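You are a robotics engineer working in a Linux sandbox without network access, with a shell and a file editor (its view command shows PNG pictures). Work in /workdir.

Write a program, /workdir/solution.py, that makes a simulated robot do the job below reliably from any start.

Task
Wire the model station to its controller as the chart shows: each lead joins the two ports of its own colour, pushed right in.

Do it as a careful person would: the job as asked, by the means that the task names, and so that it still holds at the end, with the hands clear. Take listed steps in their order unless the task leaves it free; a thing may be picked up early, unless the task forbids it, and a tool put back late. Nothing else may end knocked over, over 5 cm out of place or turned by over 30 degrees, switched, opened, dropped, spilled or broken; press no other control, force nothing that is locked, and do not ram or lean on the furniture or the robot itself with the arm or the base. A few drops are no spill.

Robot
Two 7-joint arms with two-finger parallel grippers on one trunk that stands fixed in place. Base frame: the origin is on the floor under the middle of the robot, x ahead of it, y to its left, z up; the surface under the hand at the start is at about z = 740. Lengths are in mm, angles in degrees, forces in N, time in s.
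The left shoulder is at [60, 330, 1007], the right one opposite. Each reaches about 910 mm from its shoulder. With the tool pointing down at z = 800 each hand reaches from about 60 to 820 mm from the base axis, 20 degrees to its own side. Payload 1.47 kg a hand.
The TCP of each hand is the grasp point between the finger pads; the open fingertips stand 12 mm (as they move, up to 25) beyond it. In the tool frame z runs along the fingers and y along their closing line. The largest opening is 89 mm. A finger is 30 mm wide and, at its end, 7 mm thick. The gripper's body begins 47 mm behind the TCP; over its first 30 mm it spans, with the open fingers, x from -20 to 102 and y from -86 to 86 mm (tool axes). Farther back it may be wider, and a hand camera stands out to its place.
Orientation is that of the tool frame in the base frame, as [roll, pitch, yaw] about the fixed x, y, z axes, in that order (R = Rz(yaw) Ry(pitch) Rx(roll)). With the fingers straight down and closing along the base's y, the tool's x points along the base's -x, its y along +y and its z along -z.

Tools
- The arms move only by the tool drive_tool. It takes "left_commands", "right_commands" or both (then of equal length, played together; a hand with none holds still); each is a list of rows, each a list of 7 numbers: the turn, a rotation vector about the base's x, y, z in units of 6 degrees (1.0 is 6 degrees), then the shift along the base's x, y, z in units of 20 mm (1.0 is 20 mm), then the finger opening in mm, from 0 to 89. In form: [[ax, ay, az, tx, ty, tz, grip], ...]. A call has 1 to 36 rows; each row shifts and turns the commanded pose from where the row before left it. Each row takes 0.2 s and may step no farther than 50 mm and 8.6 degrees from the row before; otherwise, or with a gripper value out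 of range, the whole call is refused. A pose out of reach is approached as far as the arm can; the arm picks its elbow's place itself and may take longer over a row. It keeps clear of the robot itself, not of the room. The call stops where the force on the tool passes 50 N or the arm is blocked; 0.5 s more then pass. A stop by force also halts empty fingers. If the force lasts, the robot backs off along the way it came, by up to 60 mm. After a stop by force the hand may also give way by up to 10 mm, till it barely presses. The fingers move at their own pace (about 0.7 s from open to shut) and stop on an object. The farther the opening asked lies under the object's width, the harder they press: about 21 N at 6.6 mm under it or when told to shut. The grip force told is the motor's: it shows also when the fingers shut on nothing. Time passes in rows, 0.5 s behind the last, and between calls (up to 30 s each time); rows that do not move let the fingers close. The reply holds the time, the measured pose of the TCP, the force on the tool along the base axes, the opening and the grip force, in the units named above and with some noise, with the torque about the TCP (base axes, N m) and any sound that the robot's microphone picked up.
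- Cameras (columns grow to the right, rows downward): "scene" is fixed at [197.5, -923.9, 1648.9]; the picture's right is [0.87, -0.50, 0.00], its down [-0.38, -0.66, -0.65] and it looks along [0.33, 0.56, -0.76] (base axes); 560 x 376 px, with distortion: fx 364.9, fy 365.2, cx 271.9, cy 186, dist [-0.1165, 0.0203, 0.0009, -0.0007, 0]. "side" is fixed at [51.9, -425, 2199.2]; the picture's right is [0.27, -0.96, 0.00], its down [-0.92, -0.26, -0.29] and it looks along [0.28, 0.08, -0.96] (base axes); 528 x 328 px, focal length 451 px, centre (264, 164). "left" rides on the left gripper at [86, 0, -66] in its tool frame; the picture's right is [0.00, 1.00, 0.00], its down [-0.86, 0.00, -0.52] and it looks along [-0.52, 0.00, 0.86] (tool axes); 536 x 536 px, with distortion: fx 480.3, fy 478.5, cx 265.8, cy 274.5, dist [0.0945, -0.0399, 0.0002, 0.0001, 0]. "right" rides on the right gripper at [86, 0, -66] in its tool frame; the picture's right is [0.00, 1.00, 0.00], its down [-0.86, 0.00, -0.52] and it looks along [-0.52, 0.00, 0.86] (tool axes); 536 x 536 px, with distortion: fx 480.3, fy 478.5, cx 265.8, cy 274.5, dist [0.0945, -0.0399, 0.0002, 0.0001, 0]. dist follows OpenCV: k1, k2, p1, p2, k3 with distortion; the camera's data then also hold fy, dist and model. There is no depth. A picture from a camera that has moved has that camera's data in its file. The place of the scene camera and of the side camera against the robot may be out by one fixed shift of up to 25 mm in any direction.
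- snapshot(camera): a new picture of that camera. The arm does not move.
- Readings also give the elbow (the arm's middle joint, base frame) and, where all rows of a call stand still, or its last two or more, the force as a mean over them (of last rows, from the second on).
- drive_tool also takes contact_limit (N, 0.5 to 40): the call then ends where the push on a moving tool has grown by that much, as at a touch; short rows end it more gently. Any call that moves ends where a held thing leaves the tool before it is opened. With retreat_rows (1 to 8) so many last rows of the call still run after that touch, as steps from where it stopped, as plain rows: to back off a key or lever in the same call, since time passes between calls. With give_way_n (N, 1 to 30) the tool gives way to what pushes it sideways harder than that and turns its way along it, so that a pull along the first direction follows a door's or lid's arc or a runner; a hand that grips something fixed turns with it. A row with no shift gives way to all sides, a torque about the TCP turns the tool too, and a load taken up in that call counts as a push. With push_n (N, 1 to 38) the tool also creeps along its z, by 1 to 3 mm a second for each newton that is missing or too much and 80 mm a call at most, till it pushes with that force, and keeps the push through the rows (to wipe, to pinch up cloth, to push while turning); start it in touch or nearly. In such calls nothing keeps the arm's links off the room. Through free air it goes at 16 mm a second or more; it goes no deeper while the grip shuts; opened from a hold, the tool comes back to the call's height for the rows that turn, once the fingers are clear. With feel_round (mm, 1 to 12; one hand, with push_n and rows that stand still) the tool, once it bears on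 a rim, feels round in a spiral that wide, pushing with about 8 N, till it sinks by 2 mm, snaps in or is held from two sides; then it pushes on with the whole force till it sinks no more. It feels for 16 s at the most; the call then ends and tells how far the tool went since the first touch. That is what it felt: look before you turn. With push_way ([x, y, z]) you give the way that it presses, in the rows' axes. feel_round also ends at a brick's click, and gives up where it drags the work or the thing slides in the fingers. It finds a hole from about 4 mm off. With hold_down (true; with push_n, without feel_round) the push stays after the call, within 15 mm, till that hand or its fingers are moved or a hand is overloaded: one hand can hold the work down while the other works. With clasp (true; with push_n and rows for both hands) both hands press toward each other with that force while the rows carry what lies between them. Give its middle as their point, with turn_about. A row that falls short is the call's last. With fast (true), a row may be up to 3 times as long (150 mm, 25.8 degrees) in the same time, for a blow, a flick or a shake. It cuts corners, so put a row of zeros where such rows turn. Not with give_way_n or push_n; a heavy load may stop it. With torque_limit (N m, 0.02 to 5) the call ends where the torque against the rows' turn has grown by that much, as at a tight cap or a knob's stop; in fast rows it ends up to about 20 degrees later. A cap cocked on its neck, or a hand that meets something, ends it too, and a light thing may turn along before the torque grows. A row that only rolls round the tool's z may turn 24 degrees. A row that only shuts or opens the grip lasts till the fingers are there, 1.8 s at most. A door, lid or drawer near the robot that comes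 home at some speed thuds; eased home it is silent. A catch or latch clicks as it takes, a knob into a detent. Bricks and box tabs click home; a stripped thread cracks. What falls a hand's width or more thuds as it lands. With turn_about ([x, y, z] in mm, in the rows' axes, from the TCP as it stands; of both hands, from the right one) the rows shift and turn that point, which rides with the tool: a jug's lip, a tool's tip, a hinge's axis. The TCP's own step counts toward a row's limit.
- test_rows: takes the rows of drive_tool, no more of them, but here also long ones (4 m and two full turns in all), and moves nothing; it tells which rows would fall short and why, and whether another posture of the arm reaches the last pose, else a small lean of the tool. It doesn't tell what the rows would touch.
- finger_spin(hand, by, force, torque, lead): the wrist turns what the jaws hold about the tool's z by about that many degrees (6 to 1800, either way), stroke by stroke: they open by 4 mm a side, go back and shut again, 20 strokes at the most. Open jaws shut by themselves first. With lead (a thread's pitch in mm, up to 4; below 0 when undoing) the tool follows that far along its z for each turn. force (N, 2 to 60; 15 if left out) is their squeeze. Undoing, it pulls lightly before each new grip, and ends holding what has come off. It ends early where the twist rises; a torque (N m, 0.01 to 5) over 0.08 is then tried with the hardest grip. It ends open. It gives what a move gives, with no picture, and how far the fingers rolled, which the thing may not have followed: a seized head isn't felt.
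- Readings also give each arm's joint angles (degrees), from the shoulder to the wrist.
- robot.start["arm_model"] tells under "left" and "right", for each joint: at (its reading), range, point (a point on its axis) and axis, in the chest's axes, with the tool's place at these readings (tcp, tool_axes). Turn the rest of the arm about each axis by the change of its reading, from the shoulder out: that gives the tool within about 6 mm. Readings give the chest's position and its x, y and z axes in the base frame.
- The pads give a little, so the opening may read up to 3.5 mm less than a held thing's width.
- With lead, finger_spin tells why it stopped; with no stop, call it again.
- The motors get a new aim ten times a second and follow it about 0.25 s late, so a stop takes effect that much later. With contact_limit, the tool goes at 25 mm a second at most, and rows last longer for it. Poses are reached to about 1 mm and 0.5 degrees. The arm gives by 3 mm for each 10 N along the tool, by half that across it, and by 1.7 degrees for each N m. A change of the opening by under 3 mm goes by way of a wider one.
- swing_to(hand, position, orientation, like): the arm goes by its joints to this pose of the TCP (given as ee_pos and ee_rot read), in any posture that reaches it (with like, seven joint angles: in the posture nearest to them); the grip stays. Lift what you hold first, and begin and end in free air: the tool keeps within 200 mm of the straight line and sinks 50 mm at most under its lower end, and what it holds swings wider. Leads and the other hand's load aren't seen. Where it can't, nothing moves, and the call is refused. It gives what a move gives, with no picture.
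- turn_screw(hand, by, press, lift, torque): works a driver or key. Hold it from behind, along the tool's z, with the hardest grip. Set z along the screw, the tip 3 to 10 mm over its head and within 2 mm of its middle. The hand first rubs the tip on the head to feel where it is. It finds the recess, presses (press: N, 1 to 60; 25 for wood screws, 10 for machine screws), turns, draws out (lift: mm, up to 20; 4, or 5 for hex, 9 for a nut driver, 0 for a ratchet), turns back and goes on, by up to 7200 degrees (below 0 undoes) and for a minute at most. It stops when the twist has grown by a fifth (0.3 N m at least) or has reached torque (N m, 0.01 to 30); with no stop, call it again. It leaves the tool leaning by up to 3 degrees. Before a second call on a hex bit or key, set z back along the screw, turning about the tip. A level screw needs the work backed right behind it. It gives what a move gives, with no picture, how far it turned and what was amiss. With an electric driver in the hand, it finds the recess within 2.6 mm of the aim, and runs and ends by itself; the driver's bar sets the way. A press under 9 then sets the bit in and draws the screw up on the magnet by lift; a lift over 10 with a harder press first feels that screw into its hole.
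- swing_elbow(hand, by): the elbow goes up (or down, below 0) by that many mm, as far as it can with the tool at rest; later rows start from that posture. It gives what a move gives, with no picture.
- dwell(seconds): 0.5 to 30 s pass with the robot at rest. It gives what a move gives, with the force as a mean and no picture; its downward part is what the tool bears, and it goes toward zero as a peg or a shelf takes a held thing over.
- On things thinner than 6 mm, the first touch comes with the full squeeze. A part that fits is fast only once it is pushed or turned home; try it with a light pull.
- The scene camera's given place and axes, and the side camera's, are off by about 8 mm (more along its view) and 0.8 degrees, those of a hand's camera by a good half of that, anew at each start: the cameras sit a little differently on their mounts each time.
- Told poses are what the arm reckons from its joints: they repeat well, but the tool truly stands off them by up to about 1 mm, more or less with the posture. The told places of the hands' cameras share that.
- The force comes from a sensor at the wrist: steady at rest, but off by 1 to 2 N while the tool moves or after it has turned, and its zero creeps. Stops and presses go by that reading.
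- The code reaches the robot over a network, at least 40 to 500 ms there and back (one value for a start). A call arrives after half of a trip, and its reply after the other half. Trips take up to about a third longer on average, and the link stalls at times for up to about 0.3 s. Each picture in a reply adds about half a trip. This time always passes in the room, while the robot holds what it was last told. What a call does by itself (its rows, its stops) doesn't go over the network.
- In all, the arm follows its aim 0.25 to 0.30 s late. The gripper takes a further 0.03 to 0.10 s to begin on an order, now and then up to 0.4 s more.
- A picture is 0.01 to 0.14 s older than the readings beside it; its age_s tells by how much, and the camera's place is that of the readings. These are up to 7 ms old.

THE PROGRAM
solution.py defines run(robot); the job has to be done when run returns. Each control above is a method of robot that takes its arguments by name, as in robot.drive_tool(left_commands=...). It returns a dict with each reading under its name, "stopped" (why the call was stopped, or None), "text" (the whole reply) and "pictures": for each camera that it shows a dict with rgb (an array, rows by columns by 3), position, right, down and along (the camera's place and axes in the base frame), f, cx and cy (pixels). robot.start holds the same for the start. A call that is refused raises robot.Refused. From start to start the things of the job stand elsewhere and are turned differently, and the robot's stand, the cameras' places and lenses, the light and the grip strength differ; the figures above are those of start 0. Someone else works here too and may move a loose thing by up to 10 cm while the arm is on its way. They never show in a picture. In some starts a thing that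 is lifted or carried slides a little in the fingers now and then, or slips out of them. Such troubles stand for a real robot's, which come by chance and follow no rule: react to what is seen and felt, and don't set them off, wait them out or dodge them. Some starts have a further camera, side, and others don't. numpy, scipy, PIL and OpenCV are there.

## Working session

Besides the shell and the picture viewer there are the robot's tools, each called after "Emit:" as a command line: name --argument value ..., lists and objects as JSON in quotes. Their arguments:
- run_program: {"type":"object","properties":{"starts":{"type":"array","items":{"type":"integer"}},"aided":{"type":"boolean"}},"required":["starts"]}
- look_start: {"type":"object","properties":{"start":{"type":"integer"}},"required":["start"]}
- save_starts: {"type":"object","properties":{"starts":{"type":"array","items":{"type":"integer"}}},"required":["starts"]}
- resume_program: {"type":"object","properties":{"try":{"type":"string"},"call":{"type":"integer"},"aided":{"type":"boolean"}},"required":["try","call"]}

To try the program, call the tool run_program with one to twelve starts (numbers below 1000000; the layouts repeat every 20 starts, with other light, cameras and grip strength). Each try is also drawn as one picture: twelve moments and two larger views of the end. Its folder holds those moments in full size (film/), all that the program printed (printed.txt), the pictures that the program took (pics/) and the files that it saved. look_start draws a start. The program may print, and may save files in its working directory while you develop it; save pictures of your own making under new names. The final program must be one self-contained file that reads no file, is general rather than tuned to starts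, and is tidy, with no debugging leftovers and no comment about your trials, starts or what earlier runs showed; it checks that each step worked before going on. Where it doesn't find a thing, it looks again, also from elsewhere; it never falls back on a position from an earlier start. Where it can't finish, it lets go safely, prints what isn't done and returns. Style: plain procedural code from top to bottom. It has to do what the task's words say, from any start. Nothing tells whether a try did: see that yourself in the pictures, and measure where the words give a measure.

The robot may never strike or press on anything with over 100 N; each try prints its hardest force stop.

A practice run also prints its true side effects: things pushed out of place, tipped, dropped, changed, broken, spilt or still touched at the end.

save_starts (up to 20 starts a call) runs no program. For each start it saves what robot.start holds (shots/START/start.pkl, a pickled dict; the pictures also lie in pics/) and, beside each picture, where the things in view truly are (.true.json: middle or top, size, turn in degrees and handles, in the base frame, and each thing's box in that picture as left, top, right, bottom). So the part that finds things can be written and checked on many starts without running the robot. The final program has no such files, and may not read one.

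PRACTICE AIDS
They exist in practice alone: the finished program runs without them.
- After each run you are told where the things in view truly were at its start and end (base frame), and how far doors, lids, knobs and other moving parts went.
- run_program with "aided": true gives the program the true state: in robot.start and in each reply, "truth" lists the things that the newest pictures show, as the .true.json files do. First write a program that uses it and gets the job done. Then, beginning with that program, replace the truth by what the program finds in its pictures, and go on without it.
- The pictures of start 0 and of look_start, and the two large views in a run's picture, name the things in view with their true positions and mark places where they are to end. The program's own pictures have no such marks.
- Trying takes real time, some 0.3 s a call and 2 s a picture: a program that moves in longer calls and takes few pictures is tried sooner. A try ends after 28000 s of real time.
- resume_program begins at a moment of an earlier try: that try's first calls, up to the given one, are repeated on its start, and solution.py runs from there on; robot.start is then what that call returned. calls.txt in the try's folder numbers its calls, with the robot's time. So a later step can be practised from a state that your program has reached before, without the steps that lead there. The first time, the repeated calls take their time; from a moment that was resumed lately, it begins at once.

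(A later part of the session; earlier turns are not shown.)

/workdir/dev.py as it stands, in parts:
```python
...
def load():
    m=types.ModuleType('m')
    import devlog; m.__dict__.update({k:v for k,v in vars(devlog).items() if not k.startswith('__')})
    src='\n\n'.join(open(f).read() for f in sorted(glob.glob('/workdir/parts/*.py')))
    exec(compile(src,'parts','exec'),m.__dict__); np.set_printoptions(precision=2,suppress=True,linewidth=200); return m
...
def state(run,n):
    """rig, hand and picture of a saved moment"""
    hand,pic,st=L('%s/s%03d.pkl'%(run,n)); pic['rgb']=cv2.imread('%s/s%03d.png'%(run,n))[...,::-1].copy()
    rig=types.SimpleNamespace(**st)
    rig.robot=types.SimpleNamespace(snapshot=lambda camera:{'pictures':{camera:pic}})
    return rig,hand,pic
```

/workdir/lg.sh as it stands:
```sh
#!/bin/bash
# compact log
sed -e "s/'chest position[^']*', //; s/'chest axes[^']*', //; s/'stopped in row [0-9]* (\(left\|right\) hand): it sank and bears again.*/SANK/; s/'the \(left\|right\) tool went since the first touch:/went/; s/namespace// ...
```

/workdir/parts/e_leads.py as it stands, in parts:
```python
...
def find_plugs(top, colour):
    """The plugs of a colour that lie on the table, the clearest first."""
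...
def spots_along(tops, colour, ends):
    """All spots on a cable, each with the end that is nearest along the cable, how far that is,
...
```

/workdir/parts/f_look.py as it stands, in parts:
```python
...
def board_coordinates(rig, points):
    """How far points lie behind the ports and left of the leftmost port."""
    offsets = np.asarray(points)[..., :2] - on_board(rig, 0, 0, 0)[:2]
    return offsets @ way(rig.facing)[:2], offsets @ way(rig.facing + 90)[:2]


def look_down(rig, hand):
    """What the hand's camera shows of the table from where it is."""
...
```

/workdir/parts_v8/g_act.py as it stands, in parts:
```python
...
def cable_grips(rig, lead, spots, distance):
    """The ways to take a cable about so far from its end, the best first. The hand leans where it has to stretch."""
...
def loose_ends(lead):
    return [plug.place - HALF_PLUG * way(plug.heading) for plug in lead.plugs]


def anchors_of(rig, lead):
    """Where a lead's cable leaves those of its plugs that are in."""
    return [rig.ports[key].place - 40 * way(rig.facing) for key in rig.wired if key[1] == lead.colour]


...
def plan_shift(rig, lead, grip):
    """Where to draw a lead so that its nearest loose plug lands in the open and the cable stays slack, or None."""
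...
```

```bash
cd /workdir && cat parts/d_ports.py parts/e_leads.py
```

```text
# ---------------------------------------------------------------- ports

DISC = 11.0
PORT_Z = TABLE_Z + 40
BOXES = ("controller", "station")
DISC_LOOKS = {"red": (0.85, 0.04, -0.95), "black": (0, -0.04, -1.26), "yellow": (0.12, 1.03, -0.63),
              "green": (-0.65, 0.4, -0.9), "white": (-0.06, -0.14, -0.05), "blue": (-0.35, -0.69, -0.75)}


def face_picture(view, middle, heading, half_width, half_height, scale):
    """The view laid out on the upright plane through middle that faces against the heading."""
    across = np.arange(-half_width, half_width + 1e-6, scale)
    height = np.arange(-half_height, half_height + 1e-6, scale)
    points = middle + across[None, :, None] * way(heading + 90) + height[:, None, None] * UP
    pixels = project(view, points)
    return sample(log_colour(view.rgb), pixels, np.nan), points


def roundness(image, scale, radius):
    """For each pixel, the share of the colour variation around it that depends on the distance alone."""
    unseen = np.isnan(image[..., 0])
    layers = np.nan_to_num(image - np.nanmean(image, (0, 1))).transpose(2, 0, 1)
    layers = np.concatenate([layers, (layers ** 2).sum(0, keepdims=True), unseen[None]]).astype(np.float32)
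    size = int(radius / scale) + 1
    distance = np.hypot(*np.mgrid[-size:size + 1, -size:size + 1]) * scale
    rings = np.array([np.floor(distance) == inner for inner in range(int(radius))], np.float32)
    shares = rings.sum((1, 2)) / rings.sum()
    means = correlate(layers, rings / rings.sum((1, 2), keepdims=True))
    mean = np.tensordot(shares, means, 1)
    explained = np.tensordot(shares, ((means[:, :3] - mean[:3]) ** 2).sum(1), 1)
    score = explained / (mean[3] - (mean[:3] ** 2).sum(0) + 0.01) * (mean[4] < 0.001)
    return np.pad(score[size:-size, size:-size], size)


def spot_discs(view, distances):
    """The ports that a view shows, looked for at about these distances ahead of the robot."""
    spots = []
    for x in distances:
        middle = np.array([x, view.place[1], PORT_Z])
        image, points = face_picture(view, middle, 0, 280, 45, 1.0)
        if np.isnan(image).all():
            continue
        score = roundness(image, 1.0, DISC + 3)
        for row, column in zip(*np.nonzero((score == ndimage.maximum_filter(score, 21)) & (score > 0.4))):
            spots.append((score[row, column], meet(view, project(view, points[row, column]), middle, UP)))
    kept = []
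    for score, place in sorted(spots, key=lambda spot: -spot[0]):
        if all(np.linalg.norm(place - other) > 15 for other in kept):
            kept.append(place)
    return list(filter(None, [measure_disc(view, place, 0, 3) for place in kept]))


def measure_disc(view, place, heading, reach):
    """The port near place: its pixel and place, and its colour alone and against the box; or None."""
    scale = 0.5
    half = DISC + 3 + reach
    if np.abs(project(view, place) - view.centre).max() > view.centre.max():
        return None
    image, points = face_picture(view, place, heading, half, half, scale)
    if np.isnan(image).mean() > 0.3:
        return None
    score = roundness(image, scale, DISC + 2)
    row, column = np.unravel_index(score.argmax(), score.shape)
    around = score[row - 1:row + 2, column - 1:column + 2]
    if score.max() < 0.5 or around.size < 9 or around.min() <= 0:
        return None
    rise, shift = [(line[0] - line[2]) / (2 * (line[0] - 2 * line[1] + line[2])) for line in (around[:, 1], around[1])]
    middle = points[row, column] + scale * (rise * UP + shift * way(heading + 90))
    distance = np.linalg.norm(points - middle, axis=2)
    colour = np.median(image[(distance > 4) & (distance < 8.5)], 0)
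    face = np.nanmedian(image[(distance > DISC + 1.5) & (distance < DISC + 3)], 0)
    pixel = project(view, middle)
    return SimpleNamespace(pixel=pixel, place=meet(view, pixel, place, UP),
                           look=look_of(colour), contrast=look_of(colour - face))


def port_row(spots):
    """The largest set of evenly spaced spots on one line across the table, from left to right."""
    spots = np.array(spots).reshape(-1, 3)
    row = []
    for heading in np.arange(-20, 20.1, 1.0):
        depth, across = spots @ way(heading), spots @ way(heading + 90)
        for level in depth:
            near = np.nonzero(np.abs(depth - level) < 9)[0]
            near = near[np.argsort(-across[near])]
            groups = np.split(near, np.nonzero(-np.diff(across[near]) > 18)[0] + 1)
            if len(groups) > len(row):
                row = [spots[group].mean(0) for group in groups]
    if len(row) < 2:
        return np.array(row)
    gaps = cdist(row, row)
    return np.array(row)[np.abs(gaps - np.median(np.diag(gaps, 1))).min(1) < 8]


def row_heading(places):
    slope = np.polyfit(places[:, 1], places[:, 0], 1)[0]
    return -float(np.degrees(np.arctan(slope)))


def fit_ports(pictures, fingers, error, places, doubt):
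    """Adjust the camera's mount error, and the ports' places by about doubt, to all sightings of the ports."""
    prior = places
    for reach in (7, 3):
        heading = row_heading(places)
        discs = [[measure_disc(make_view(picture, error), place, heading, reach) for place in places]
                 for picture in pictures]
        seen = np.array([[disc is not None for disc in row] for row in discs])
        pixels = np.array([disc.pixel for row in discs for disc in row if disc]).reshape(-1, 2)

        def misfit(values):
            points = values[6:].reshape(-1, 3)
            shown = np.array([project(make_view(picture, values[:6]), points) for picture in pictures])
            depth = points @ way(row_heading(points))
            return np.concatenate([(shown[seen] - pixels).ravel() / 0.7, finger_misfit(fingers, values[:6]),
                                   (depth - depth.mean()) / 0.5, (points - prior).ravel() / doubt])

        fit = robust_fit(misfit, np.append(error, places))
        error, places = fit[:6], fit[6:].reshape(-1, 3)
    return error, places, list(zip(*discs))


def look_of(colour):
    """Log red/green, log green/blue and log brightness."""
    return np.append(tint_of(colour), colour.mean())


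def name_ports(places, sightings):
    """Each port under its box and colour; the colours of a box are told apart among themselves."""
    known = np.array([DISC_LOOKS[colour] for colour in COLOURS])
    sightings = [list(filter(None, discs)) for discs in sightings]
    looks = np.array([np.median([disc.look for disc in discs], 0) for discs in sightings])
    ports = {}
    for box, members in zip(BOXES, np.split(np.arange(len(places)), 2)):
        unlike = cdist(looks[members] - looks[members].mean(0), known - known.mean(0), "sqeuclidean")
        for member, index in zip(members, linear_sum_assignment(unlike)[1]):
            ports[box, COLOURS[index]] = SimpleNamespace(
                place=places[member], contrast=np.median([disc.contrast for disc in sightings[member]], 0))
    return ports


def resembles(disc, port):
    return np.linalg.norm(disc.contrast - port.contrast) < 0.55


def shows_empty(view, place, heading):
    """Whether the strip in front of a port, where its plug would be, looks like what lies to one side of it."""
    points = [[place - out * way(heading) + side * way(heading + 90) for out in range(14, 30, 2)]
              for side in (-15, -12, -3, 0, 3, 12, 15)]
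    right, middle, left = np.split(sample(log_colour(view.rgb), project(view, points), np.nan), [2, 5])
    return any(np.linalg.norm(middle - beside.mean(0), axis=2).mean() < 0.27 for beside in (right, left))


def match_ports(ports, discs):
    """The ports' places, moved as a whole if the discs show that the board has moved."""
    places = np.array([port.place for port in ports])
    alike = np.array([[resembles(disc, port) for port in ports] for disc in discs])
    shown = np.array([disc.place for disc in discs])

    def misfit(moved):
        return (np.where(alike, cdist(shown, moved), np.inf).min(1).clip(max=8) ** 2).sum()

    options = [(places - places[port]) @ turn("z", angle).T + shown[disc]
               for angle in sorted(np.arange(-30, 30.1, 0.5), key=abs) for disc, port in np.argwhere(alike)]
    best = min([places] + options, key=misfit)
    return best if misfit(best) < 0.5 * misfit(places) - 20 else places


# ---------------------------------------------------------------- leads

PLUG_Z = TABLE_Z + 6
BODY = (-17.5, 11.5)      # ends of a plug's body along its pin's way, from the plug's middle
HALF_PLUG = 25.5
CABLE = 540.0
HALF_WIDTH = 6.0
GRIP = 9.0                # the TCP's place behind the middle of a held plug
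FINGER = 7.0
FREE, AMONG_CABLES, BLOCKED = range(3)
TINTS = {"table": (0, 0), "plain": (-0.15, -0.24), "red": (0.6, -0.15), "yellow": (0, 0.75),
         "green": (-0.75, 0.2), "blue": (-0.42, -0.62)}     # log red/green and log green/blue against the table's


def tint_of(image):
    return image[..., :2] - image[..., 1:]


def grown(mask, radius):
    """A mask widened by so many pixels."""
    return cv2.distanceTransform(np.uint8(~mask), cv2.DIST_L2, 5) <= radius


def local_mean(values, mask, radius):
    blurred = [cv2.blur(cv2.blur(np.float32(layer), (radius, radius)), (radius, radius))
               for layer in (np.where(mask, values, 0), mask)]
    return blurred[0] / np.maximum(blurred[1], 1e-4)


def top_picture(view, blinds):
    """The view laid out at the height of lying plugs, one pixel to the millimetre, and the place of its first pixel.
    Each blind is a set of points round a body; what that body hides from the camera is left out."""
    image = log_colour(view.rgb)
    height, width = image.shape[:2]
    image[int(0.9 * height):] = np.nan
    level = np.array([0, 0, PLUG_Z])
    corners = np.array([meet(view, (u, v), level, UP)[:2] for u in (0, width) for v in (0, 0.9 * height)])
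    origin, end = np.floor(corners.min(0)) - 35, corners.max(0) + 35
    y, x = np.mgrid[origin[1]:end[1], origin[0]:end[0]]
    image = sample(image, project(view, np.stack([x, y, np.full_like(x, PLUG_Z)], -1)), np.nan)
    for points in blinds:
        rays = points - view.place
        hidden = view.place[:2] + rays[:, :2] * (view.place[2] - PLUG_Z) / np.maximum(-rays[:, 2:], 10)
        hull = cv2.convexHull(np.int32(np.round(hidden - origin)))
        image[cv2.fillConvexPoly(np.zeros(x.shape, np.uint8), hull, 1) > 0] = np.nan
    return image, origin


def read_table(image, origin, table_tint):
    """Which places of a top picture are table, and which show each colour of lead."""
    seen = ~np.isnan(image[..., 0])
    tint = cv2.GaussianBlur(np.nan_to_num(tint_of(image) - table_tint), (0, 0), 0.7)
    light = np.nan_to_num(image.mean(2))
    redder, yellower = cv2.GaussianBlur(tint, (0, 0), 1.5).transpose(2, 0, 1)
    bare = seen & (np.abs(redder - 0.4 * yellower) < 0.06) & (np.abs(yellower) < 0.11)
    bare = grown(~grown(~bare, 4), 4)
    table = seen & ~grown(~grown(bare, 30), 30)
    light -= local_mean(light, bare, 41)
    tint -= np.stack([local_mean(layer, bare, 41) for layer in tint.transpose(2, 0, 1)], -1)
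    nearest = np.argmin([((tint - known) ** 2).sum(2) for known in TINTS.values()], axis=0)
    masks = {name: table & (nearest == index) for index, name in enumerate(TINTS)}
    coloured = masks["red"] | masks["yellow"] | masks["green"] | masks["blue"]
    greyer = -3 * (tint @ [0.53, 0.85])
    white = (light > -0.15) & (greyer + light > 0.6)
    furrow = cv2.morphologyEx(light, cv2.MORPH_BLACKHAT, np.ones((11, 11), np.uint8)) > 0.3
    black = (light < -0.15) & (greyer - light > np.where(furrow & ~grown(white, 3), 0.55, 0.9))
    broad = grown(~grown(~(seen & ~table), 8), 16)
    plain = table & ~grown(coloured, 2.5) & ~broad
    masks["white"], masks["black"] = plain & white, plain & black
    masks = {name: masks[name] for name in COLOURS}
    return SimpleNamespace(origin=origin, seen=seen, table=table, masks=masks,
                           taken=np.any(list(masks.values()), 0) | ~table)


def block(origin, axes, *spans):
    """Points all over the surface of a box that spans so far along three axes."""
    grid = np.stack(np.meshgrid(*[np.linspace(*span, 6) for span in spans]), -1).reshape(-1, 3)
    return origin + grid @ np.array(axes).T


def finger_blinds(position, axes, opening):
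    """Points round each finger."""
    pad, tip = opening / 2 - 2.5, np.interp(opening, [30, OPEN], [27, 14])
    return [np.vstack([block(position, axes, (-17, 17), (side * pad, side * (pad + 12)), (-30, tip)),
                       block(position, axes, (-17, 17), (side * pad, side * (pad + 38)), (-40, tip - 20))])
            for side in (-1, 1)]


def plug_pattern():
    """Points around a plug that points along x, with weights that favour its colour on it and not beside it."""
    along, across = [axis.ravel() for axis in np.mgrid[-45:34:1.5, -10.5:11:1.5]]
    taper = np.interp(along, [-HALF_PLUG - 1, -HALF_PLUG, BODY[0] - 0.1, BODY[0]], [2, 2.5, 4, HALF_WIDTH])
    body = (np.abs(across) < taper) & (along > -HALF_PLUG) & (along < BODY[1] + 1)
    cable = (np.abs(across) < 2) & (along <= -HALF_PLUG)
    ahead = (along > BODY[1] + 2.5) & ((np.abs(across) > 2.5) | (along > HALF_PLUG + 2))
    beside = ((np.abs(across) > taper + 1.5) & (along > -HALF_PLUG - 6)) | ahead
    weights = 0.8 * body / body.sum() + 0.2 * cable / cable.sum() - 1.0 * beside / beside.sum()
    return np.stack([along, across], 1)[weights != 0], weights[weights != 0]


def placed(points, middles, headings):
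    """Points given along and across a heading, for each middle and each heading."""
    cos, sin = np.cos(np.radians(headings))[:, None], np.sin(np.radians(headings))[:, None]
    turned = np.stack([cos * points[:, 0] - sin * points[:, 1], sin * points[:, 0] + cos * points[:, 1]], -1)
    return np.asarray(middles)[:, None, None] + turned


def find_plugs(top, colour):
    """The plugs of a colour that lie on the table, the clearest first."""
    mask = top.masks[colour].copy()
    points, weights = plug_pattern()
    plugs, tried = [], np.zeros_like(mask)
    for _ in range(6):
        depth = cv2.distanceTransform(np.uint8(mask), cv2.DIST_L2, 5)
        thickness = cv2.GaussianBlur(depth, (0, 0), 3) * (depth > 3.4) * ~tried
        if not thickness.any():
            break
        middle = np.array(np.unravel_index(thickness.argmax(), mask.shape)[::-1], float)
        heading, soft = 0.0, cv2.GaussianBlur(np.float32(mask), (0, 0), 1.0)
        for reach, step, swivel, swivel_step in ((15, 3, 180, 10), (3, 1, 9, 3), (1, 0.5, 2, 1)):
            middles = middle + np.mgrid[-reach:reach + 0.01:step, -reach:reach + 0.01:step].reshape(2, -1).T
            headings = heading + np.arange(-swivel, swivel + 0.01, swivel_step)
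            scores = sample(soft, placed(points, middles, headings)) @ weights
            best = np.unravel_index(scores.argmax(), scores.shape)
            middle, heading = middles[best[0]], headings[best[1]]
        outline = footprint(top, middle + top.origin, heading, (-HALF_PLUG, BODY[1] + 3), HALF_WIDTH + 1)
        tried |= outline
        tried[np.unravel_index(thickness.argmax(), mask.shape)] = True
        if scores.max() > 0.69 and top.table[outline].mean() > 0.95:
            mask &= ~outline
            plugs.append(describe_plug(top, colour, np.append(middle + top.origin, PLUG_Z), heading, scores.max()))
    return sorted(plugs, key=lambda plug: -plug.score)


def value_at(top, layer, points):
    """A layer of a top picture read at places on the table; zero outside the picture."""
    return sample(np.float32(layer), np.asarray(points)[None, ..., :2] - top.origin)[0]


def footprint(top, place, heading, length, half_width):
    """Mask of a rectangle that lies along a heading."""
    corners = np.array([[length[0], -half_width], [length[1], -half_width],
                        [length[1], half_width], [length[0], half_width]])
    corners = placed(corners, [place[:2] - top.origin], np.array([heading]))[0, 0]
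    return cv2.fillConvexPoly(np.zeros(top.seen.shape, np.uint8), np.int32(np.round(corners)), 1) > 0


def describe_plug(top, colour, place, heading, score):
    """A plug with how it lies (free, among cables or blocked), how wide the fingers best come down round it,
    and whether the table is clear ahead of it."""
    foreign = np.any([top.masks[other] for other in COLOURS if other != colour], 0)
    others = (foreign | top.masks[colour]) & ~footprint(top, place, heading, (-60, 30), HALF_WIDTH + 3)
    in_way = {opening: others & footprint(top, place, heading, (-GRIP - 16, -GRIP + 16), opening / 2 + FINGER + 1)
              for opening in (30, 24, 20)}
    thick = grown(~grown(~others, 4.5), 5.5)
    opening = min(in_way, key=lambda width: (in_way[width] * (1 + 9 * thick)).sum() // 12)
    covered = (foreign & footprint(top, place, heading, (BODY[0], BODY[1] - 3), 3)).sum() > 10
    state = AMONG_CABLES if in_way[opening].sum() >= 12 else FREE
    if covered or (in_way[opening] & thick).sum() > 12 or score < 0.78:
        state = BLOCKED
    clear_ahead = (others & footprint(top, place, heading, (HALF_PLUG + 4, 62), 18)).sum() < 40
    return SimpleNamespace(colour=colour, place=place, heading=wrap(heading), score=score,
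                           opening=opening, state=state, clear_ahead=clear_ahead)


def trace_of(top, colour):
    """Points every few millimetres along all that shows of a lead."""
    points = np.argwhere(top.masks[colour])[:, ::-1].astype(float)
    samples = points[np.unique(points // 7, axis=0, return_index=True)[1]]
    near = cdist(samples, points) < 5
    return near @ points / near.sum(1, keepdims=True) + top.origin


def cable_spots(top, colour):
    """Places where this colour's cable lies alone, each with its heading and the opening that there is room for."""
    points = np.argwhere(top.masks[colour])[:, ::-1]
    beside = np.mgrid[-17:18:2, -21:22:2].reshape(2, -1).T
    beside = beside[np.abs(beside[:, 1]) > 7]
    taken, spots = np.float32(top.taken), []
    for middle in trace_of(top, colour) - top.origin:
        near = points[np.linalg.norm(points - middle, axis=1) < 13]
        if len(near) < 30:
            continue
        spread, directions = np.linalg.eigh(np.cov(near.T))
        heading = heading_of(directions[:, 1])
        crowd = sample(taken, placed(beside, [middle], np.array([heading])), 1.0).ravel()
        openings = [opening for opening in (24, 14) if crowd[np.abs(beside[:, 1]) < opening / 2 + 10].sum() <= 2]
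        if spread[1] > 40 and spread[0] < 5 and openings:
            spots.append(SimpleNamespace(place=np.append(middle + top.origin, PLUG_Z), heading=heading,
                                         opening=openings[0]))
    return spots


def spots_along(tops, colour, ends):
    """All spots on a cable, each with the end that is nearest along the cable, how far that is,
    and its heading turned toward that end."""
    spots = [spot for top in tops for spot in cable_spots(top, colour)]
    points = np.vstack([[place[:2] for place in [spot.place for spot in spots] + ends]]
                       + [trace_of(top, colour) for top in tops])
    gaps = cdist(points, points) + 0.01
    distances, previous = dijkstra(gaps + 3 * np.maximum(gaps - 16, 0), return_predecessors=True,
                                   indices=len(spots) + np.arange(len(ends)))
    for index, spot in enumerate(spots):
        spot.end = int(distances[:, index].argmin())
        spot.distance, back = distances[spot.end, index], index
        while previous[spot.end, back] >= 0 and gaps[index, back] < 12:
            back = previous[spot.end, back]
        if (points[back] - points[index]) @ way(spot.heading)[:2] < 0:
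            spot.heading = wrap(spot.heading + 180)
    return spots


def room_at(tops, places):
    """How far places on the table are from anything that lies on it, and from its edge."""
    return np.max([value_at(top, cv2.distanceTransform(np.uint8(~top.taken), cv2.DIST_L2, 5), places)
                   for top in tops], 0)


def breaks_in(top, colour):
    """Into how many pieces the leads that lie over this one cut it."""
    sizes = cv2.connectedComponentsWithStats(np.uint8(top.masks[colour]))[2][1:, cv2.CC_STAT_AREA]
    return int((sizes > 80).sum())
```

```bash
cd /workdir && ./lg.sh runs/025_start1009 260 | grep -n "round yellow\|round white\|round black\|DROP\|END" | head -40; ./lg.sh runs/025_start1009 230 | awk '/station., .yellow/{f=1} f{print; n++} n>45{exit}'
```

```text
50:125|272 === round white 0
68:167|370 DROP ('station', 'white')
76:190|419 === round white 0
88:214|466 === round white 1
101:238|516 === round white 2
116:263|560 === round yellow 0
124:294|633 === round yellow 1
132:307|658 DROP ('controller', 'yellow')
170:413|889 === round black 0
177:444|966 === round black 1
194:482|1050 DROP ('station', 'black')
202:505|1102 === round black 0
212:529|1150 === round black 1
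221:549|1196 === round black 2
238:589|1293 === round yellow 2
255:626|1382 === round yellow 0
265:652|1443 === round yellow 1
279:678|1490 === round yellow 2
295:720|1590 === round yellow 3
313:769|1699 === round yellow 4
320:785|1738 === round yellow 5
327:801|1787 === round yellow 6
334:817|1833 === round yellow 7
339:827|1855 === round yellow 8
350:847|1902 === round yellow 9
357:863|1948 === round yellow 10
364:879|1989 === round yellow 11
375:899|2036 === round yellow 12
382:915|2081 === round yellow 13
387:925|2104 === round yellow 14
395:953|2162 END 11 {'red': 0, 'black': 0, 'yellow': 15, 'green': 0, 'white': 0, 'blue': 0}
652|1443 plan ('station', 'yellow') [ 386.  -297.5  746. ] 37.0 (hand='right', start=37.0, end=-2.1576321402803273, side=1)
654|1446 close []
656|1448 close []
656|1448 by plug [ 386.  -297.5  746. ] None None
656|1448 take yellow (spot=namespace(place=array([ 312.6, -334.4,  746. ]), heading=-19.47242660041138, opening=24, end=1, distance=59.198320547091726), hand='left', winding=-19.47242660041138, tilt=0.0) namespace(end=array([ 312.
659|1453 REFUSED swing_to it found no way there; nothing moved {'position': array([ 279., -298.,  930.]), 'like': array([  71.,   43.,    0.,   61.,   -0.,   76., -129.])}
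661|1455 REFUSED swing_to it found no way there; nothing moved {'position': array([ 279., -298.,  930.]), 'like': array([  71.,   43.,    0.,   61.,   -0.,   76., -129.])}
661|1455 take yellow (spot=namespace(place=array([ 287. , -310.4,  746. ]), heading=-54.861730097267355, opening=24, end=1, distance=94.34532783139448), hand='left', winding=-54.861730097267355, tilt=0.0) namespace(end=array([ 231
666|1462    >> drive_tool ["stopped in row 18 (left hand): the force on the tool changed by as much as was asked
666|1466 touch [-0.9 -1.7  0.1] 24
668|1468 pinched 1.9 [-0.7 -0.6  1. ]
671|1477 shifted [ 232.3 -211.7  814. ] 1.9 [ 231.8 -212.2  815. ]
678|1490 search right [('yellow', 2, [(439, -291, -33, 0.79, 1)])]
678|1490 === round yellow 2
678|1490 plan ('station', 'yellow') [ 439. -291.  746.] -33.0 (hand='right', start=327.0, end=-2.1576321402803273, side=1)
680|1496 close [([438.0, -289.5], -32.0, 0.87, 1, 20, 0)]
682|1500 down [ 1.1 -0.6  1. ] 20 1
683|1502 shut 2.4 [ 2.6 -0.2  0.9]
686|1506 take yellow (spot=namespace(place=array([ 366.2, -243.1,  746. ]), heading=-10.026867702706568, opening=24, end=1, distance=62.11759900338783), hand='left', winding=-10.026867702706568, tilt=0.0) namespace(end=array([316.
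693|1522    >> drive_tool ["stopped in row 18 (left hand): the force on the tool changed by as much as was asked
693|1527 touch [-0.  -0.1  0.2] 24
695|1529 pinched 1.9 [-0.1 -0.1  1.4]
699|1540 shifted [316.1 -95.5 815.5] 1.9 [316.2 -95.2 815. ]
706|1552 search right [('yellow', 1, [(376, -176, -78, 0.88, 1)])]
709|1557 search left [('yellow', 1, [(376, -176, -78, 0.88, 1)])]
712|1564 search right [('yellow', 1, [(376, -176, -78, 0.88, 1)])]
714|1568 search right [('yellow', 1, [(376, -176, -78, 0.88, 1)])]
717|1577 search left [('yellow', 1, [(376, -176, -78, 0.88, 1)])]
720|1590 search right [('yellow', 1, [(376, -176, -78, 0.88, 1)])]
720|1590 === round yellow 3
720|1590 plan ('station', 'yellow') [ 376.5 -176.5  746. ] -78.0 (hand='right', start=282.0, end=-2.1576321402803273, side=1)
722|1593 close [([375.5, -176.5], -79.0, 0.88, 1, 30, 0)]
724|1599 down [0.1 1.1 0.9] 30 1
725|1600 shut 11.9 [-0.2  0.   0. ]
733|1620 carried [ 0.1 -0.1 -0.3] 2.0
739|1633 carried [-1.3 -0.3 -0.3] 0.6
740|1633 port offset [0.6 0.5 0. ]
742|1637 ready [ 0.   0.3 -0.5] 11.9
743|1648 feel short 3.5 [20.8  8.4  5.4] 0.4 False  [13.8, 8.2, 5.7]  the held thing left the tool; the comma [ 0.2 -0.3 -0.2]
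749|1653 press False 18 went 9.4 [-16.7   4.9   7.3]
750|1654 eased went 9.2 [-0.2  0.4 -0.3]
755|1660 search right []
758|1666 search left []
761|1672 search right []
763|1676 search right []
766|1686 search left []
```

```bash
cd /workdir && grep -l "pop" runs/0*/log.txt | head -20; ./lg.sh runs/025_start1003 200 | awk '/DROP ..station., .white/{f=1} f{print; n++} n>50{exit}'; ls runs/025_start1003 | grep "^[st].*png" | tr '\n' ' ' | cut -c1-1500
```

```text
runs/019_start108/log.txt
121|256 DROP ('station', 'white')
125|261 ready [0.7 1.3 0.8] 0.0
130|267 search right []
133|273 search left []
136|279 search right []
138|283 search right [('white', 3, [(446, -526, -169, 0.79, 1)])]
138|283 === round white 0
138|283 plan ('station', 'white') [ 446.5 -526.5  746. ] -169.0 None
138|283 by plug [ 446.5 -526.5  746. ] None None
140|289 search right []
143|295 search left []
146|301 search right []
148|304 search right [('white', 3, [(446, -527, -168, 0.79, 1)])]
148|304 === round white 1
148|304 plan ('station', 'white') [ 446.5 -527.   746. ] -168.0 None
148|304 by plug [ 446.5 -527.   746. ] None None
150|309 search right []
153|315 search left []
156|321 search right []
158|324 search right [('white', 2, [(447, -526, -169, 0.78, 1)])]
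158|324 === round white 2
158|324 plan ('station', 'white') [ 447. -526.  746.] -169.0 None
158|324 by plug [ 447. -526.  746.] None None
160|332 search right []
163|337 search left []
166|343 search right []
168|346 search right [('white', 2, [(446, -527, -168, 0.78, 1)])]
171|356 search left [('white', 2, [(446, -527, -168, 0.78, 1)])]
174|368 search right [('white', 2, [(446, -527, -168, 0.78, 1)])]
174|368 === round white 3
174|368 plan ('station', 'white') [ 446.5 -527.   746. ] -168.0 None
174|368 by plug [ 446.5 -527.   746. ] None None
176|378 search right []
179|383 search left []
182|389 search right []
184|393 search right [('white', 3, [(446, -527, -168, 0.79, 1)])]
184|393 === round white 4
184|393 plan ('station', 'white') [ 446.5 -527.   746. ] -168.0 None
184|393 by plug [ 446.5 -527.   746. ] None None
186|398 search right [('red', 2, [(263, 54, 85, 0.94, 0), (224, 60, 84, 0.93, 0)])]
186|398 === round red 0
186|398 plan ('controller', 'red') [263.   54.5 746. ] 85.0 (hand='left', start=85.0, end=-2.042550292426313, side=-1)
189|404 close [([221.0, 57.5], 82.0, 0.94, 0, 30, 1), ([260.0, 52.5], 84.0, 0.92, 0, 30, 1)]
191|408 down [ 0.  -0.3 -0.3] 30 0
192|409 shut 12.0 [0.1 0.2 0. ]
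196|419 carried [ 0.   0.1 -0.5] 0.5
199|427 carried [ 0.4  0.1 -0.2] 5.3
200|427 port offset [-1.2  0.8  0. ]
202|430 ready [ 0.9  0.7 -0.3] 12.0
203|438 feel short -0.2 [24.2 -0.4 -1.7] 0.3 True  [5.0, -0.8, 0.7] it sank and bears again, or is held from [-1.   0.4  0.2]
204|439 pull gave 0.1 [ 4.3 -2.1 -2.3] 12.0
s003.png s005.png s007.png s009.png s011.png s014.png s016.png s018.png s020.png s023.png s025.png s038.png s052.png s069.png s079.png s081.png s094.png s104.png s121.png s130.png s133.png s136.png s138.png s140.png s143.png s146.png s148.png s150.png s153.png s156.png s158.png s160.png s163.png s166.png s168.png s171.png s174.png s176.png s179.png s182.png s184.png s186.png s189.png s200.png s211.png s226.png s236.png s239.png s243.png s270.png s273.png s284.png s299.png s313.png s322.png s325.png s328.png s330.png s333.png s336.png s340.png s345.png s356.png s359.png s374.png s377.png s380.png s382.png s385.png s388.png s393.png s412.png s414.png s425.png s438.png s441.png s445.png s471.png s474.png s485.png s500.png s515.png s528.png s531.png s535.png s561.png s564.png s575.png s585.png s588.png s591.png s593.png s596.png s599.png s602.png s613.png s628.png s631.png s634.png s636.png s639.png s642.png s647.png s661.png s664.png s667.png s669.png s672.png s675.png s680.png s697.png s699.png s713.png s737.png s740.png s743.png s745.png s747.png s750.png s753.png s755.png s757.png s760.png s763.png s765.png s768.png s771.png s773.png s776.png s779.png s781.png s783.png s786.png s789.png s791.png s793.png s796.png s799.png s801.png s803.png s806.png s809.png s811.png s814.png s817.png s819.png s822.png s825.png s827.png s829.png s832.png s835.png s837.png s839.png s842.png s845.png s847.png s849.png s851.png s853.png s855.png s857.png s859.png s861.png s863.png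 s865.png s867.p
```

```bash
cd /workdir && cat mont.py dev.py; python3 mont.py 2 1.3 runs/025_start1003/s138.png runs/025_start1003/t138.png runs/025_start1003/s130.png runs/025_start1003/t130.png
```

```text
import sys,pickle,numpy as np
from PIL import Image, ImageDraw
def load(f):
    if f.endswith('.pkl'): return Image.fromarray(pickle.load(open(f,'rb'))['rgb'])
    return Image.open(f).convert('RGB')
def mont(out,files,cols=3,scale=1.0,crop=None):
    ims=[]
    for f in files:
        im=load(f) if isinstance(f,str) else Image.fromarray(f)
        if crop: im=im.crop(crop)
        im=im.resize((int(im.width*scale),int(im.height*scale)),Image.LANCZOS)
        if isinstance(f,str): ImageDraw.Draw(im).text((3,3),f.split('/')[-1],fill=(0,255,255))
        ims.append(im)
    W=max(i.width for i in ims);H=max(i.height for i in ims)
    cols=min(cols,len(ims))
    M=Image.new('RGB',(W*cols,H*((len(ims)+cols-1)//cols)))
    for k,im in enumerate(ims): M.paste(im,((k%cols)*W,(k//cols)*H))
    M.save(out)
if __name__=='__main__':
    mont('/workdir/v/m.png',sys.argv[3:],int(sys.argv[1]),float(sys.argv[2]))
import glob,pickle,numpy as np,cv2
import types
def load():
    m=types.ModuleType('m')
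    import devlog; m.__dict__.update({k:v for k,v in vars(devlog).items() if not k.startswith('__')})
    src='\n\n'.join(open(f).read() for f in sorted(glob.glob('/workdir/parts/*.py')))
    exec(compile(src,'parts','exec'),m.__dict__); np.set_printoptions(precision=2,suppress=True,linewidth=200); return m
def L(f): return pickle.load(open(f,'rb'))
def state(run,n):
    """rig, hand and picture of a saved moment"""
    hand,pic,st=L('%s/s%03d.pkl'%(run,n)); pic['rgb']=cv2.imread('%s/s%03d.png'%(run,n))[...,::-1].copy()
    rig=types.SimpleNamespace(**st)
    rig.robot=types.SimpleNamespace(snapshot=lambda camera:{'pictures':{camera:pic}})
    return rig,hand,pic
```

View /workdir/v/m.png

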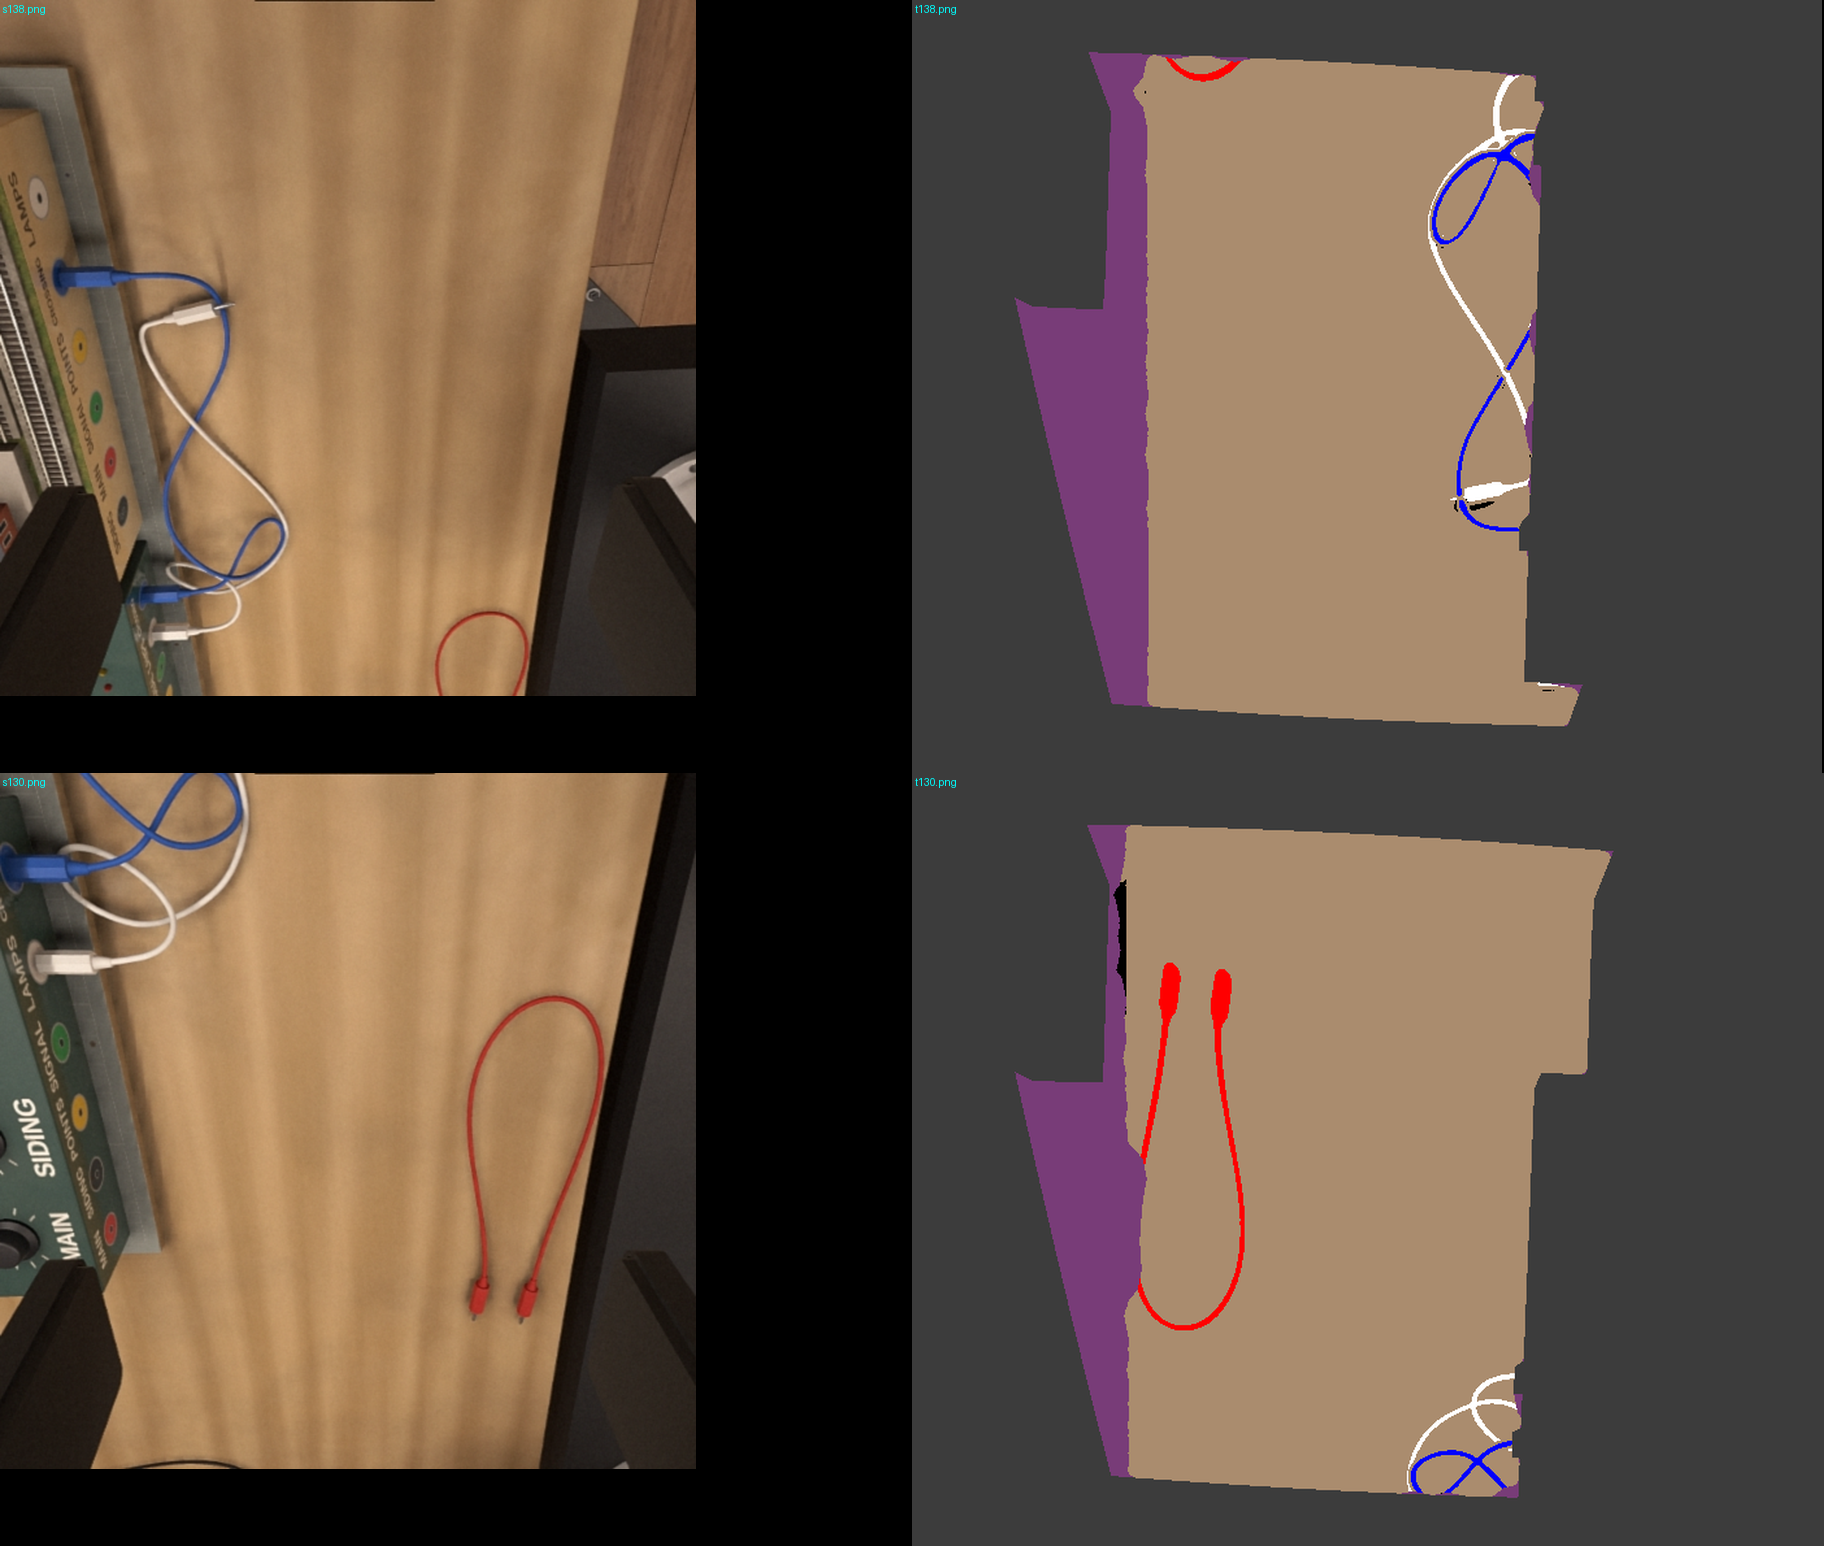

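```bash
cd /workdir && cat > t_u.py <<'E'
import dev,numpy as np,sys
from types import SimpleNamespace as S
m=dev.load()
run='runs/025_start1003'
tops=[]
for n in (130,133,136,138):
    rig,hand,pic=dev.state(run,n); rig.now['text']=''
    tops.append(m.look_down(rig,hand))
col='white'
lead=S(colour=col,tops=tops,plugs=[p for t in tops for p in m.find_plugs(t,col)][:1],breaks=0)
print(lead.plugs, rig.wired, m.board_coordinates(rig,lead.plugs[0].place))
spots=m.spots_along(tops,col,m.anchors_of(rig,lead)+m.loose_ends(lead))
for s in spots:
    if s.end==0: s.distance,s.heading=max(m.CABLE-s.distance,45),s.heading+180
    print(s.place,np.round(m.board_coordinates(rig,s.place)),round(s.heading),s.opening,s.end,round(s.distance))
for g in list(m.cable_grips(rig,lead,spots,45))[:12]:
    print(g.spot.place,g.hand,round(g.winding),g.tilt,m.plan_shift(rig,lead,g))
E
OPENBLAS_NUM_THREADS=1 python3 t_u.py; ./lg.sh runs/025_start1014 200 | awk '/DROP ..controller., .yellow/{f=1} f{print; n++} n>22{exit}'
```

```text
[namespace(colour='white', place=array([ 446.5, -526.5,  746. ]), heading=-169.0, score=0.7888029802765217, opening=30, state=1, clear_ahead=True)] {('controller', 'white'), ('station', 'blue'), ('controller', 'blue')} (-64.3963983842145, -459.1612470884366)
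[ 430.26 -277.19  746.  ] [ -90. -211.] 218 14 0 482
[ 432.83 -275.17  746.  ] [ -87. -208.] 214 14 0 485
[ 414.58 -294.08  746.  ] [-105. -228.] 241 24 0 459
[ 423.44 -366.25  746.  ] [ -93. -300.] 300 24 0 382
[ 422.03 -363.58  746.  ] [ -95. -297.] 298 24 0 386
[ 418.21 -356.45  746.  ] [ -99. -290.] 296 24 0 394
[ 415.85 -291.85  746.  ] [-103. -226.] 240 24 0 461
[ 418.69 -287.19  746.  ] [-101. -221.] 236 24 0 467
[ 430.15 -377.33  746.  ] [ -86. -311.] 302 24 0 370
[ 425.94 -370.53  746.  ] [ -91. -304.] 300 24 0 378
[ 422.62 -364.32  746.  ] [ -94. -298.] 299 24 0 385
[ 422.79 -281.58  746.  ] [ -97. -215.] 231 24 0 473
[ 423.74 -280.47  746.  ] [ -96. -214.] 230 24 0 475
[ 437.21 -388.21  746.  ] [ -79. -321.] 303 24 0 357
[ 434.34 -384.09  746.  ] [ -82. -317.] 303 24 0 362
[ 430.49 -377.74  746.  ] [ -86. -311.] 302 24 0 369
[ 444.26 -399.18  746.  ] [ -71. -332.] 303 24 0 344
[ 443.44 -398.    746.  ] [ -72. -331.] 303 24 0 345
[ 439.24 -391.35  746.  ] [ -76. -324.] 303 24 0 353
[ 435.79 -385.79  746.  ] [ -80. -319.] 303 24 0 359
[ 451.42 -410.09  746.  ] [ -64. -343.] 302 24 0 330
[ 448.33 -405.18  746.  ] [ -67. -338.] 303 24 0 336
[ 444.26 -398.89  746.  ] [ -71. -332.] 303 24 0 344
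[ 453.03 -412.44  746.  ] [ -62. -345.] 302 14 0 328
[ 449.67 -406.82  746.  ] [ -65. -339.] 303 24 0 334
[ 460.5  -224.38  746.  ] [ -61. -157.] 74 24 0 500
[ 435.79 -385.79  746.  ] right 303 0.0 None
[ 434.34 -384.09  746.  ] right 303 0.0 None
[ 430.49 -377.74  746.  ] right 302 0.0 None
[ 430.15 -377.33  746.  ] right 302 0.0 None
[ 425.94 -370.53  746.  ] right 300 0.0 None
[ 434.34 -384.09  746.  ] right 303 20.0 None
[ 434.34 -384.09  746.  ] right 123 -20.0 None
[ 423.44 -366.25  746.  ] right 300 0.0 None
[ 422.62 -364.32  746.  ] right 299 0.0 None
[ 422.03 -363.58  746.  ] right 298 0.0 None
[ 430.49 -377.74  746.  ] right 302 20.0 None
[ 430.49 -377.74  746.  ] right 122 -20.0 None
549|1279 DROP ('controller', 'yellow')
553|1286 ready [ 0.9 -0.6 -0.3] 0.0
559|1295 search right [('yellow', 1, [(328, 118, 95, 0.93, 0)])]
562|1302 search left [('yellow', 1, [(328, 118, 95, 0.93, 0)]), ('green', 1, [(704, 176, 25, 0.92, 0), (672, 141, 26, 0.9, 1)])]
562|1302 === round green 0
562|1302 take green (spot=namespace(place=array([439.8, 113.7, 746. ]), heading=61.781974048745454, opening=24, end=1, distance=244.0196437854637), hand='left', winding=61.78197404874544, tilt=-0.0) n
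568|1311    >> drive_tool ["stopped in row 7 (left hand): the force on the tool changed by as much as was asked
568|1313 touch [ 1.1 -0.4  0.5] 24
570|1316 pinched 2.5 [ 0.9 -0.3  1. ]
585|1363 laid True 2.5
592|1375 search right [('yellow', 3, [(328, 118, 95, 0.93, 0)]), ('green', 1, [(434, 109, 82, 0.91, 0), (375, 119, 88, 0.91, 0)])]
592|1375 === round green 1
592|1375 plan ('controller', 'green') [434.5 109.  746. ] 82.0 (hand='left', start=82.0, end=-2.016478140182471, side=-1)
595|1382 close [([373.5, 117.0], 88.0, 0.92, 0, 30, 1), ([432.5, 106.0], 82.0, 0.89, 0, 30, 1)]
597|1387 down [ 0.4 -0.2  0.2] 30 0
598|1388 shut 12.4 [ 0.3 -0.1  0. ]
602|1399 carried [ 0.   0.1 -0.6] 8.2
606|1409 carried [ 0.  -0.1 -0.7] 10.5
607|1409 port offset [0.8 0.  0. ]
609|1413 ready [ 0.1 -0.4 -1. ] 12.4
610|1422 feel short 2.1 [21.9 -1.6  0.6] 1.3 True  [5.4, -0.7, 0.5] it sank and bears again, or is held from [ 0.2 -0.6 -1. ]
611|1423 pull gave 0.1 [ 4.  -2.6 -2. ] 12.4
615|1429 plan ('station', 'green') [375. 119. 746.] 88.0 (hand='right', start=88.0, end=-2.016478140182471, side=-1)
```

```bash
cd /workdir && ./lg.sh runs/025_start1014 250 | awk '/round yellow/{c++} c>=2{print}' | grep -v "search left\|search right\|>> drive" | sed -n 1,70p | cut -c1-230
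```

```text
535|1249 === round yellow 1
535|1249 plan ('controller', 'yellow') [384.5 118.  746. ] 90.0 (hand='left', start=90.0, end=-2.016478140182471, side=-1)
538|1256 close [([383.0, 116.5], 89.0, 0.93, 0, 30, 1), ([327.5, 119.5], 89.0, 0.92, 0, 30, 1)]
540|1260 down [-0.  -0.2 -0.1] 30 0
541|1261 shut 12.1 [ 0.1 -0.3  0.2]
545|1270 carried [ 0.2  0.1 -0.6] 0.1
548|1279 carried [-0.2  0.2 -0.6] 13.7
549|1279 port offset [ 0.4 -0.1  0. ]
549|1279 DROP ('controller', 'yellow')
553|1286 ready [ 0.9 -0.6 -0.3] 0.0
562|1302 === round green 0
562|1302 take green (spot=namespace(place=array([439.8, 113.7, 746. ]), heading=61.781974048745454, opening=24, end=1, distance=244.0196437854637), hand='left', winding=61.78197404874544, tilt=-0.0) namespace(top=array([ 439.8,  1
568|1313 touch [ 1.1 -0.4  0.5] 24
570|1316 pinched 2.5 [ 0.9 -0.3  1. ]
585|1363 laid True 2.5
592|1375 === round green 1
592|1375 plan ('controller', 'green') [434.5 109.  746. ] 82.0 (hand='left', start=82.0, end=-2.016478140182471, side=-1)
595|1382 close [([373.5, 117.0], 88.0, 0.92, 0, 30, 1), ([432.5, 106.0], 82.0, 0.89, 0, 30, 1)]
597|1387 down [ 0.4 -0.2  0.2] 30 0
598|1388 shut 12.4 [ 0.3 -0.1  0. ]
602|1399 carried [ 0.   0.1 -0.6] 8.2
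606|1409 carried [ 0.  -0.1 -0.7] 10.5
607|1409 port offset [0.8 0.  0. ]
609|1413 ready [ 0.1 -0.4 -1. ] 12.4
610|1422 feel short 2.1 [21.9 -1.6  0.6] 1.3 True  [5.4, -0.7, 0.5] it sank and bears again, or is held from [ 0.2 -0.6 -1. ]
611|1423 pull gave 0.1 [ 4.  -2.6 -2. ] 12.4
615|1429 plan ('station', 'green') [375. 119. 746.] 88.0 (hand='right', start=88.0, end=-2.016478140182471, side=-1)
618|1435 close [([379.0, 118.0], 88.0, 0.92, 0, 30, 1)]
620|1439 down [-0.3  0.1 -0.4] 30 0
621|1441 shut 12.4 [0.  0.  0.1]
627|1459 carried [ 0.1 -0.3  0.4] 13.9
632|1476 carried [0.  0.  0.1] 43.0
633|1476 port offset [0.7 0.5 0. ]
635|1480 ready [-0.6 -0.4  0.8] 12.4
636|1489 feel short 0.5 [23.5 -1.8  0.6] 0.5 True  [5.3, -0.8, 0.8]  it sank and bears again, or is held fro [-0.3  0.2 -0.5]
637|1490 pull gave 0.1 [ 7.6 -1.4 -3.9] 12.4
657|1538 === round yellow 2
657|1538 plan ('controller', 'yellow') [328.5 119.  746. ] 95.0 (hand='left', start=95.0, end=-2.016478140182471, side=-1)
660|1548 close [([327.0, 117.5], 96.0, 0.92, 0, 30, 1)]
662|1552 down [ 0.1  0.5 -0.2] 30 0
663|1553 shut 12.4 [ 0.1  0.1 -0.2]
667|1563 carried [ 0.1  0.1 -0.9] 0.3
670|1572 carried [ 0.1 -0.4 -0.6] 8.4
671|1572 port offset [0.8 0.1 0. ]
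673|1577 ready [ 0.2 -0.3  0.6] 12.4
674|1586 feel short 1.6 [22.4 -1.2  0.7] -0.6 True  [5.5, -0.2, 1.2] it sank and bears again, or is held from [-0.6  0.2  0.3]
675|1587 pull gave 0.1 [ 4.  -1.9 -1.8] 12.4
696|1639 === round yellow 0
696|1639 take yellow (spot=namespace(place=array([ 280. , -149.7,  746. ]), heading=144.49675495494267, opening=24, end=0, distance=295.70436100878146), hand='left', winding=144.49675495494267, tilt=-0.0) namespace(end=array([ 322
703|1659 touch [ 0.2 -0.7  0.5] 24
705|1661 pinched 2.5 [ 0.2 -0.8  1.3]
707|1668 shifted [ 323.3 -105.9  815.2] 2.5 [ 322.9 -106.4  815. ]
728|1719 === round yellow 1
728|1719 take yellow (spot=namespace(place=array([293.1, -96.4, 746. ]), heading=145.60742148519114, opening=24, end=0, distance=318.1352439676622), hand='left', winding=145.60742148519114, tilt=-0.0) namespace(end=array([ 341.8, 
735|1739 touch [-0.7 -0.3  0.2] 24
737|1741 pinched 1.9 [-0.5 -0.2  1.3]
739|1748 shifted [ 342.  -136.4  813.6] 1.9 [ 341.8 -137.1  815. ]
760|1802 === round yellow 2
760|1802 take yellow (spot=namespace(place=array([284.4, -94. , 746. ]), heading=125.72474205707698, opening=24, end=0, distance=319.6919499953791), hand='left', winding=125.72474205707698, tilt=-0.0) namespace(end=array([343.9, -
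767|1822 touch [0.4 0.2 0.3] 24
769|1824 pinched 1.9 [0.3 0.2 1.5]
771|1831 shifted [344.6 -77.3 815.4] 1.9 [343.9 -77.2 815. ]
792|1886 === round yellow 3
792|1886 take yellow (spot=namespace(place=array([307.4, -64. , 746. ]), heading=270.0, opening=24, end=0, distance=315.91452635009665), hand='left', winding=270.0, tilt=0.0) namespace(end=array([346. , -17.2, 815. ]))
799|1908 touch [-0.2 -0.9  0.2] 24
801|1910 pinched 2.5 [-0.6 -1.7  1.2]
803|1916 shifted [346.2 -16.9 816.2] 2.5 [346.  -17.2 815. ]
824|1973 === round yellow 4
824|1973 take yellow (spot=namespace(place=array([318. ,  -9.2, 746. ]), heading=258.6734835868237, opening=24, end=0, distance=308.54481310084583), hand='left', winding=258.6734835868237, tilt=0.0) namespace(end=array([323.9, -76
831|1995 touch [ 0.3 -0.4  0.3] 24
```

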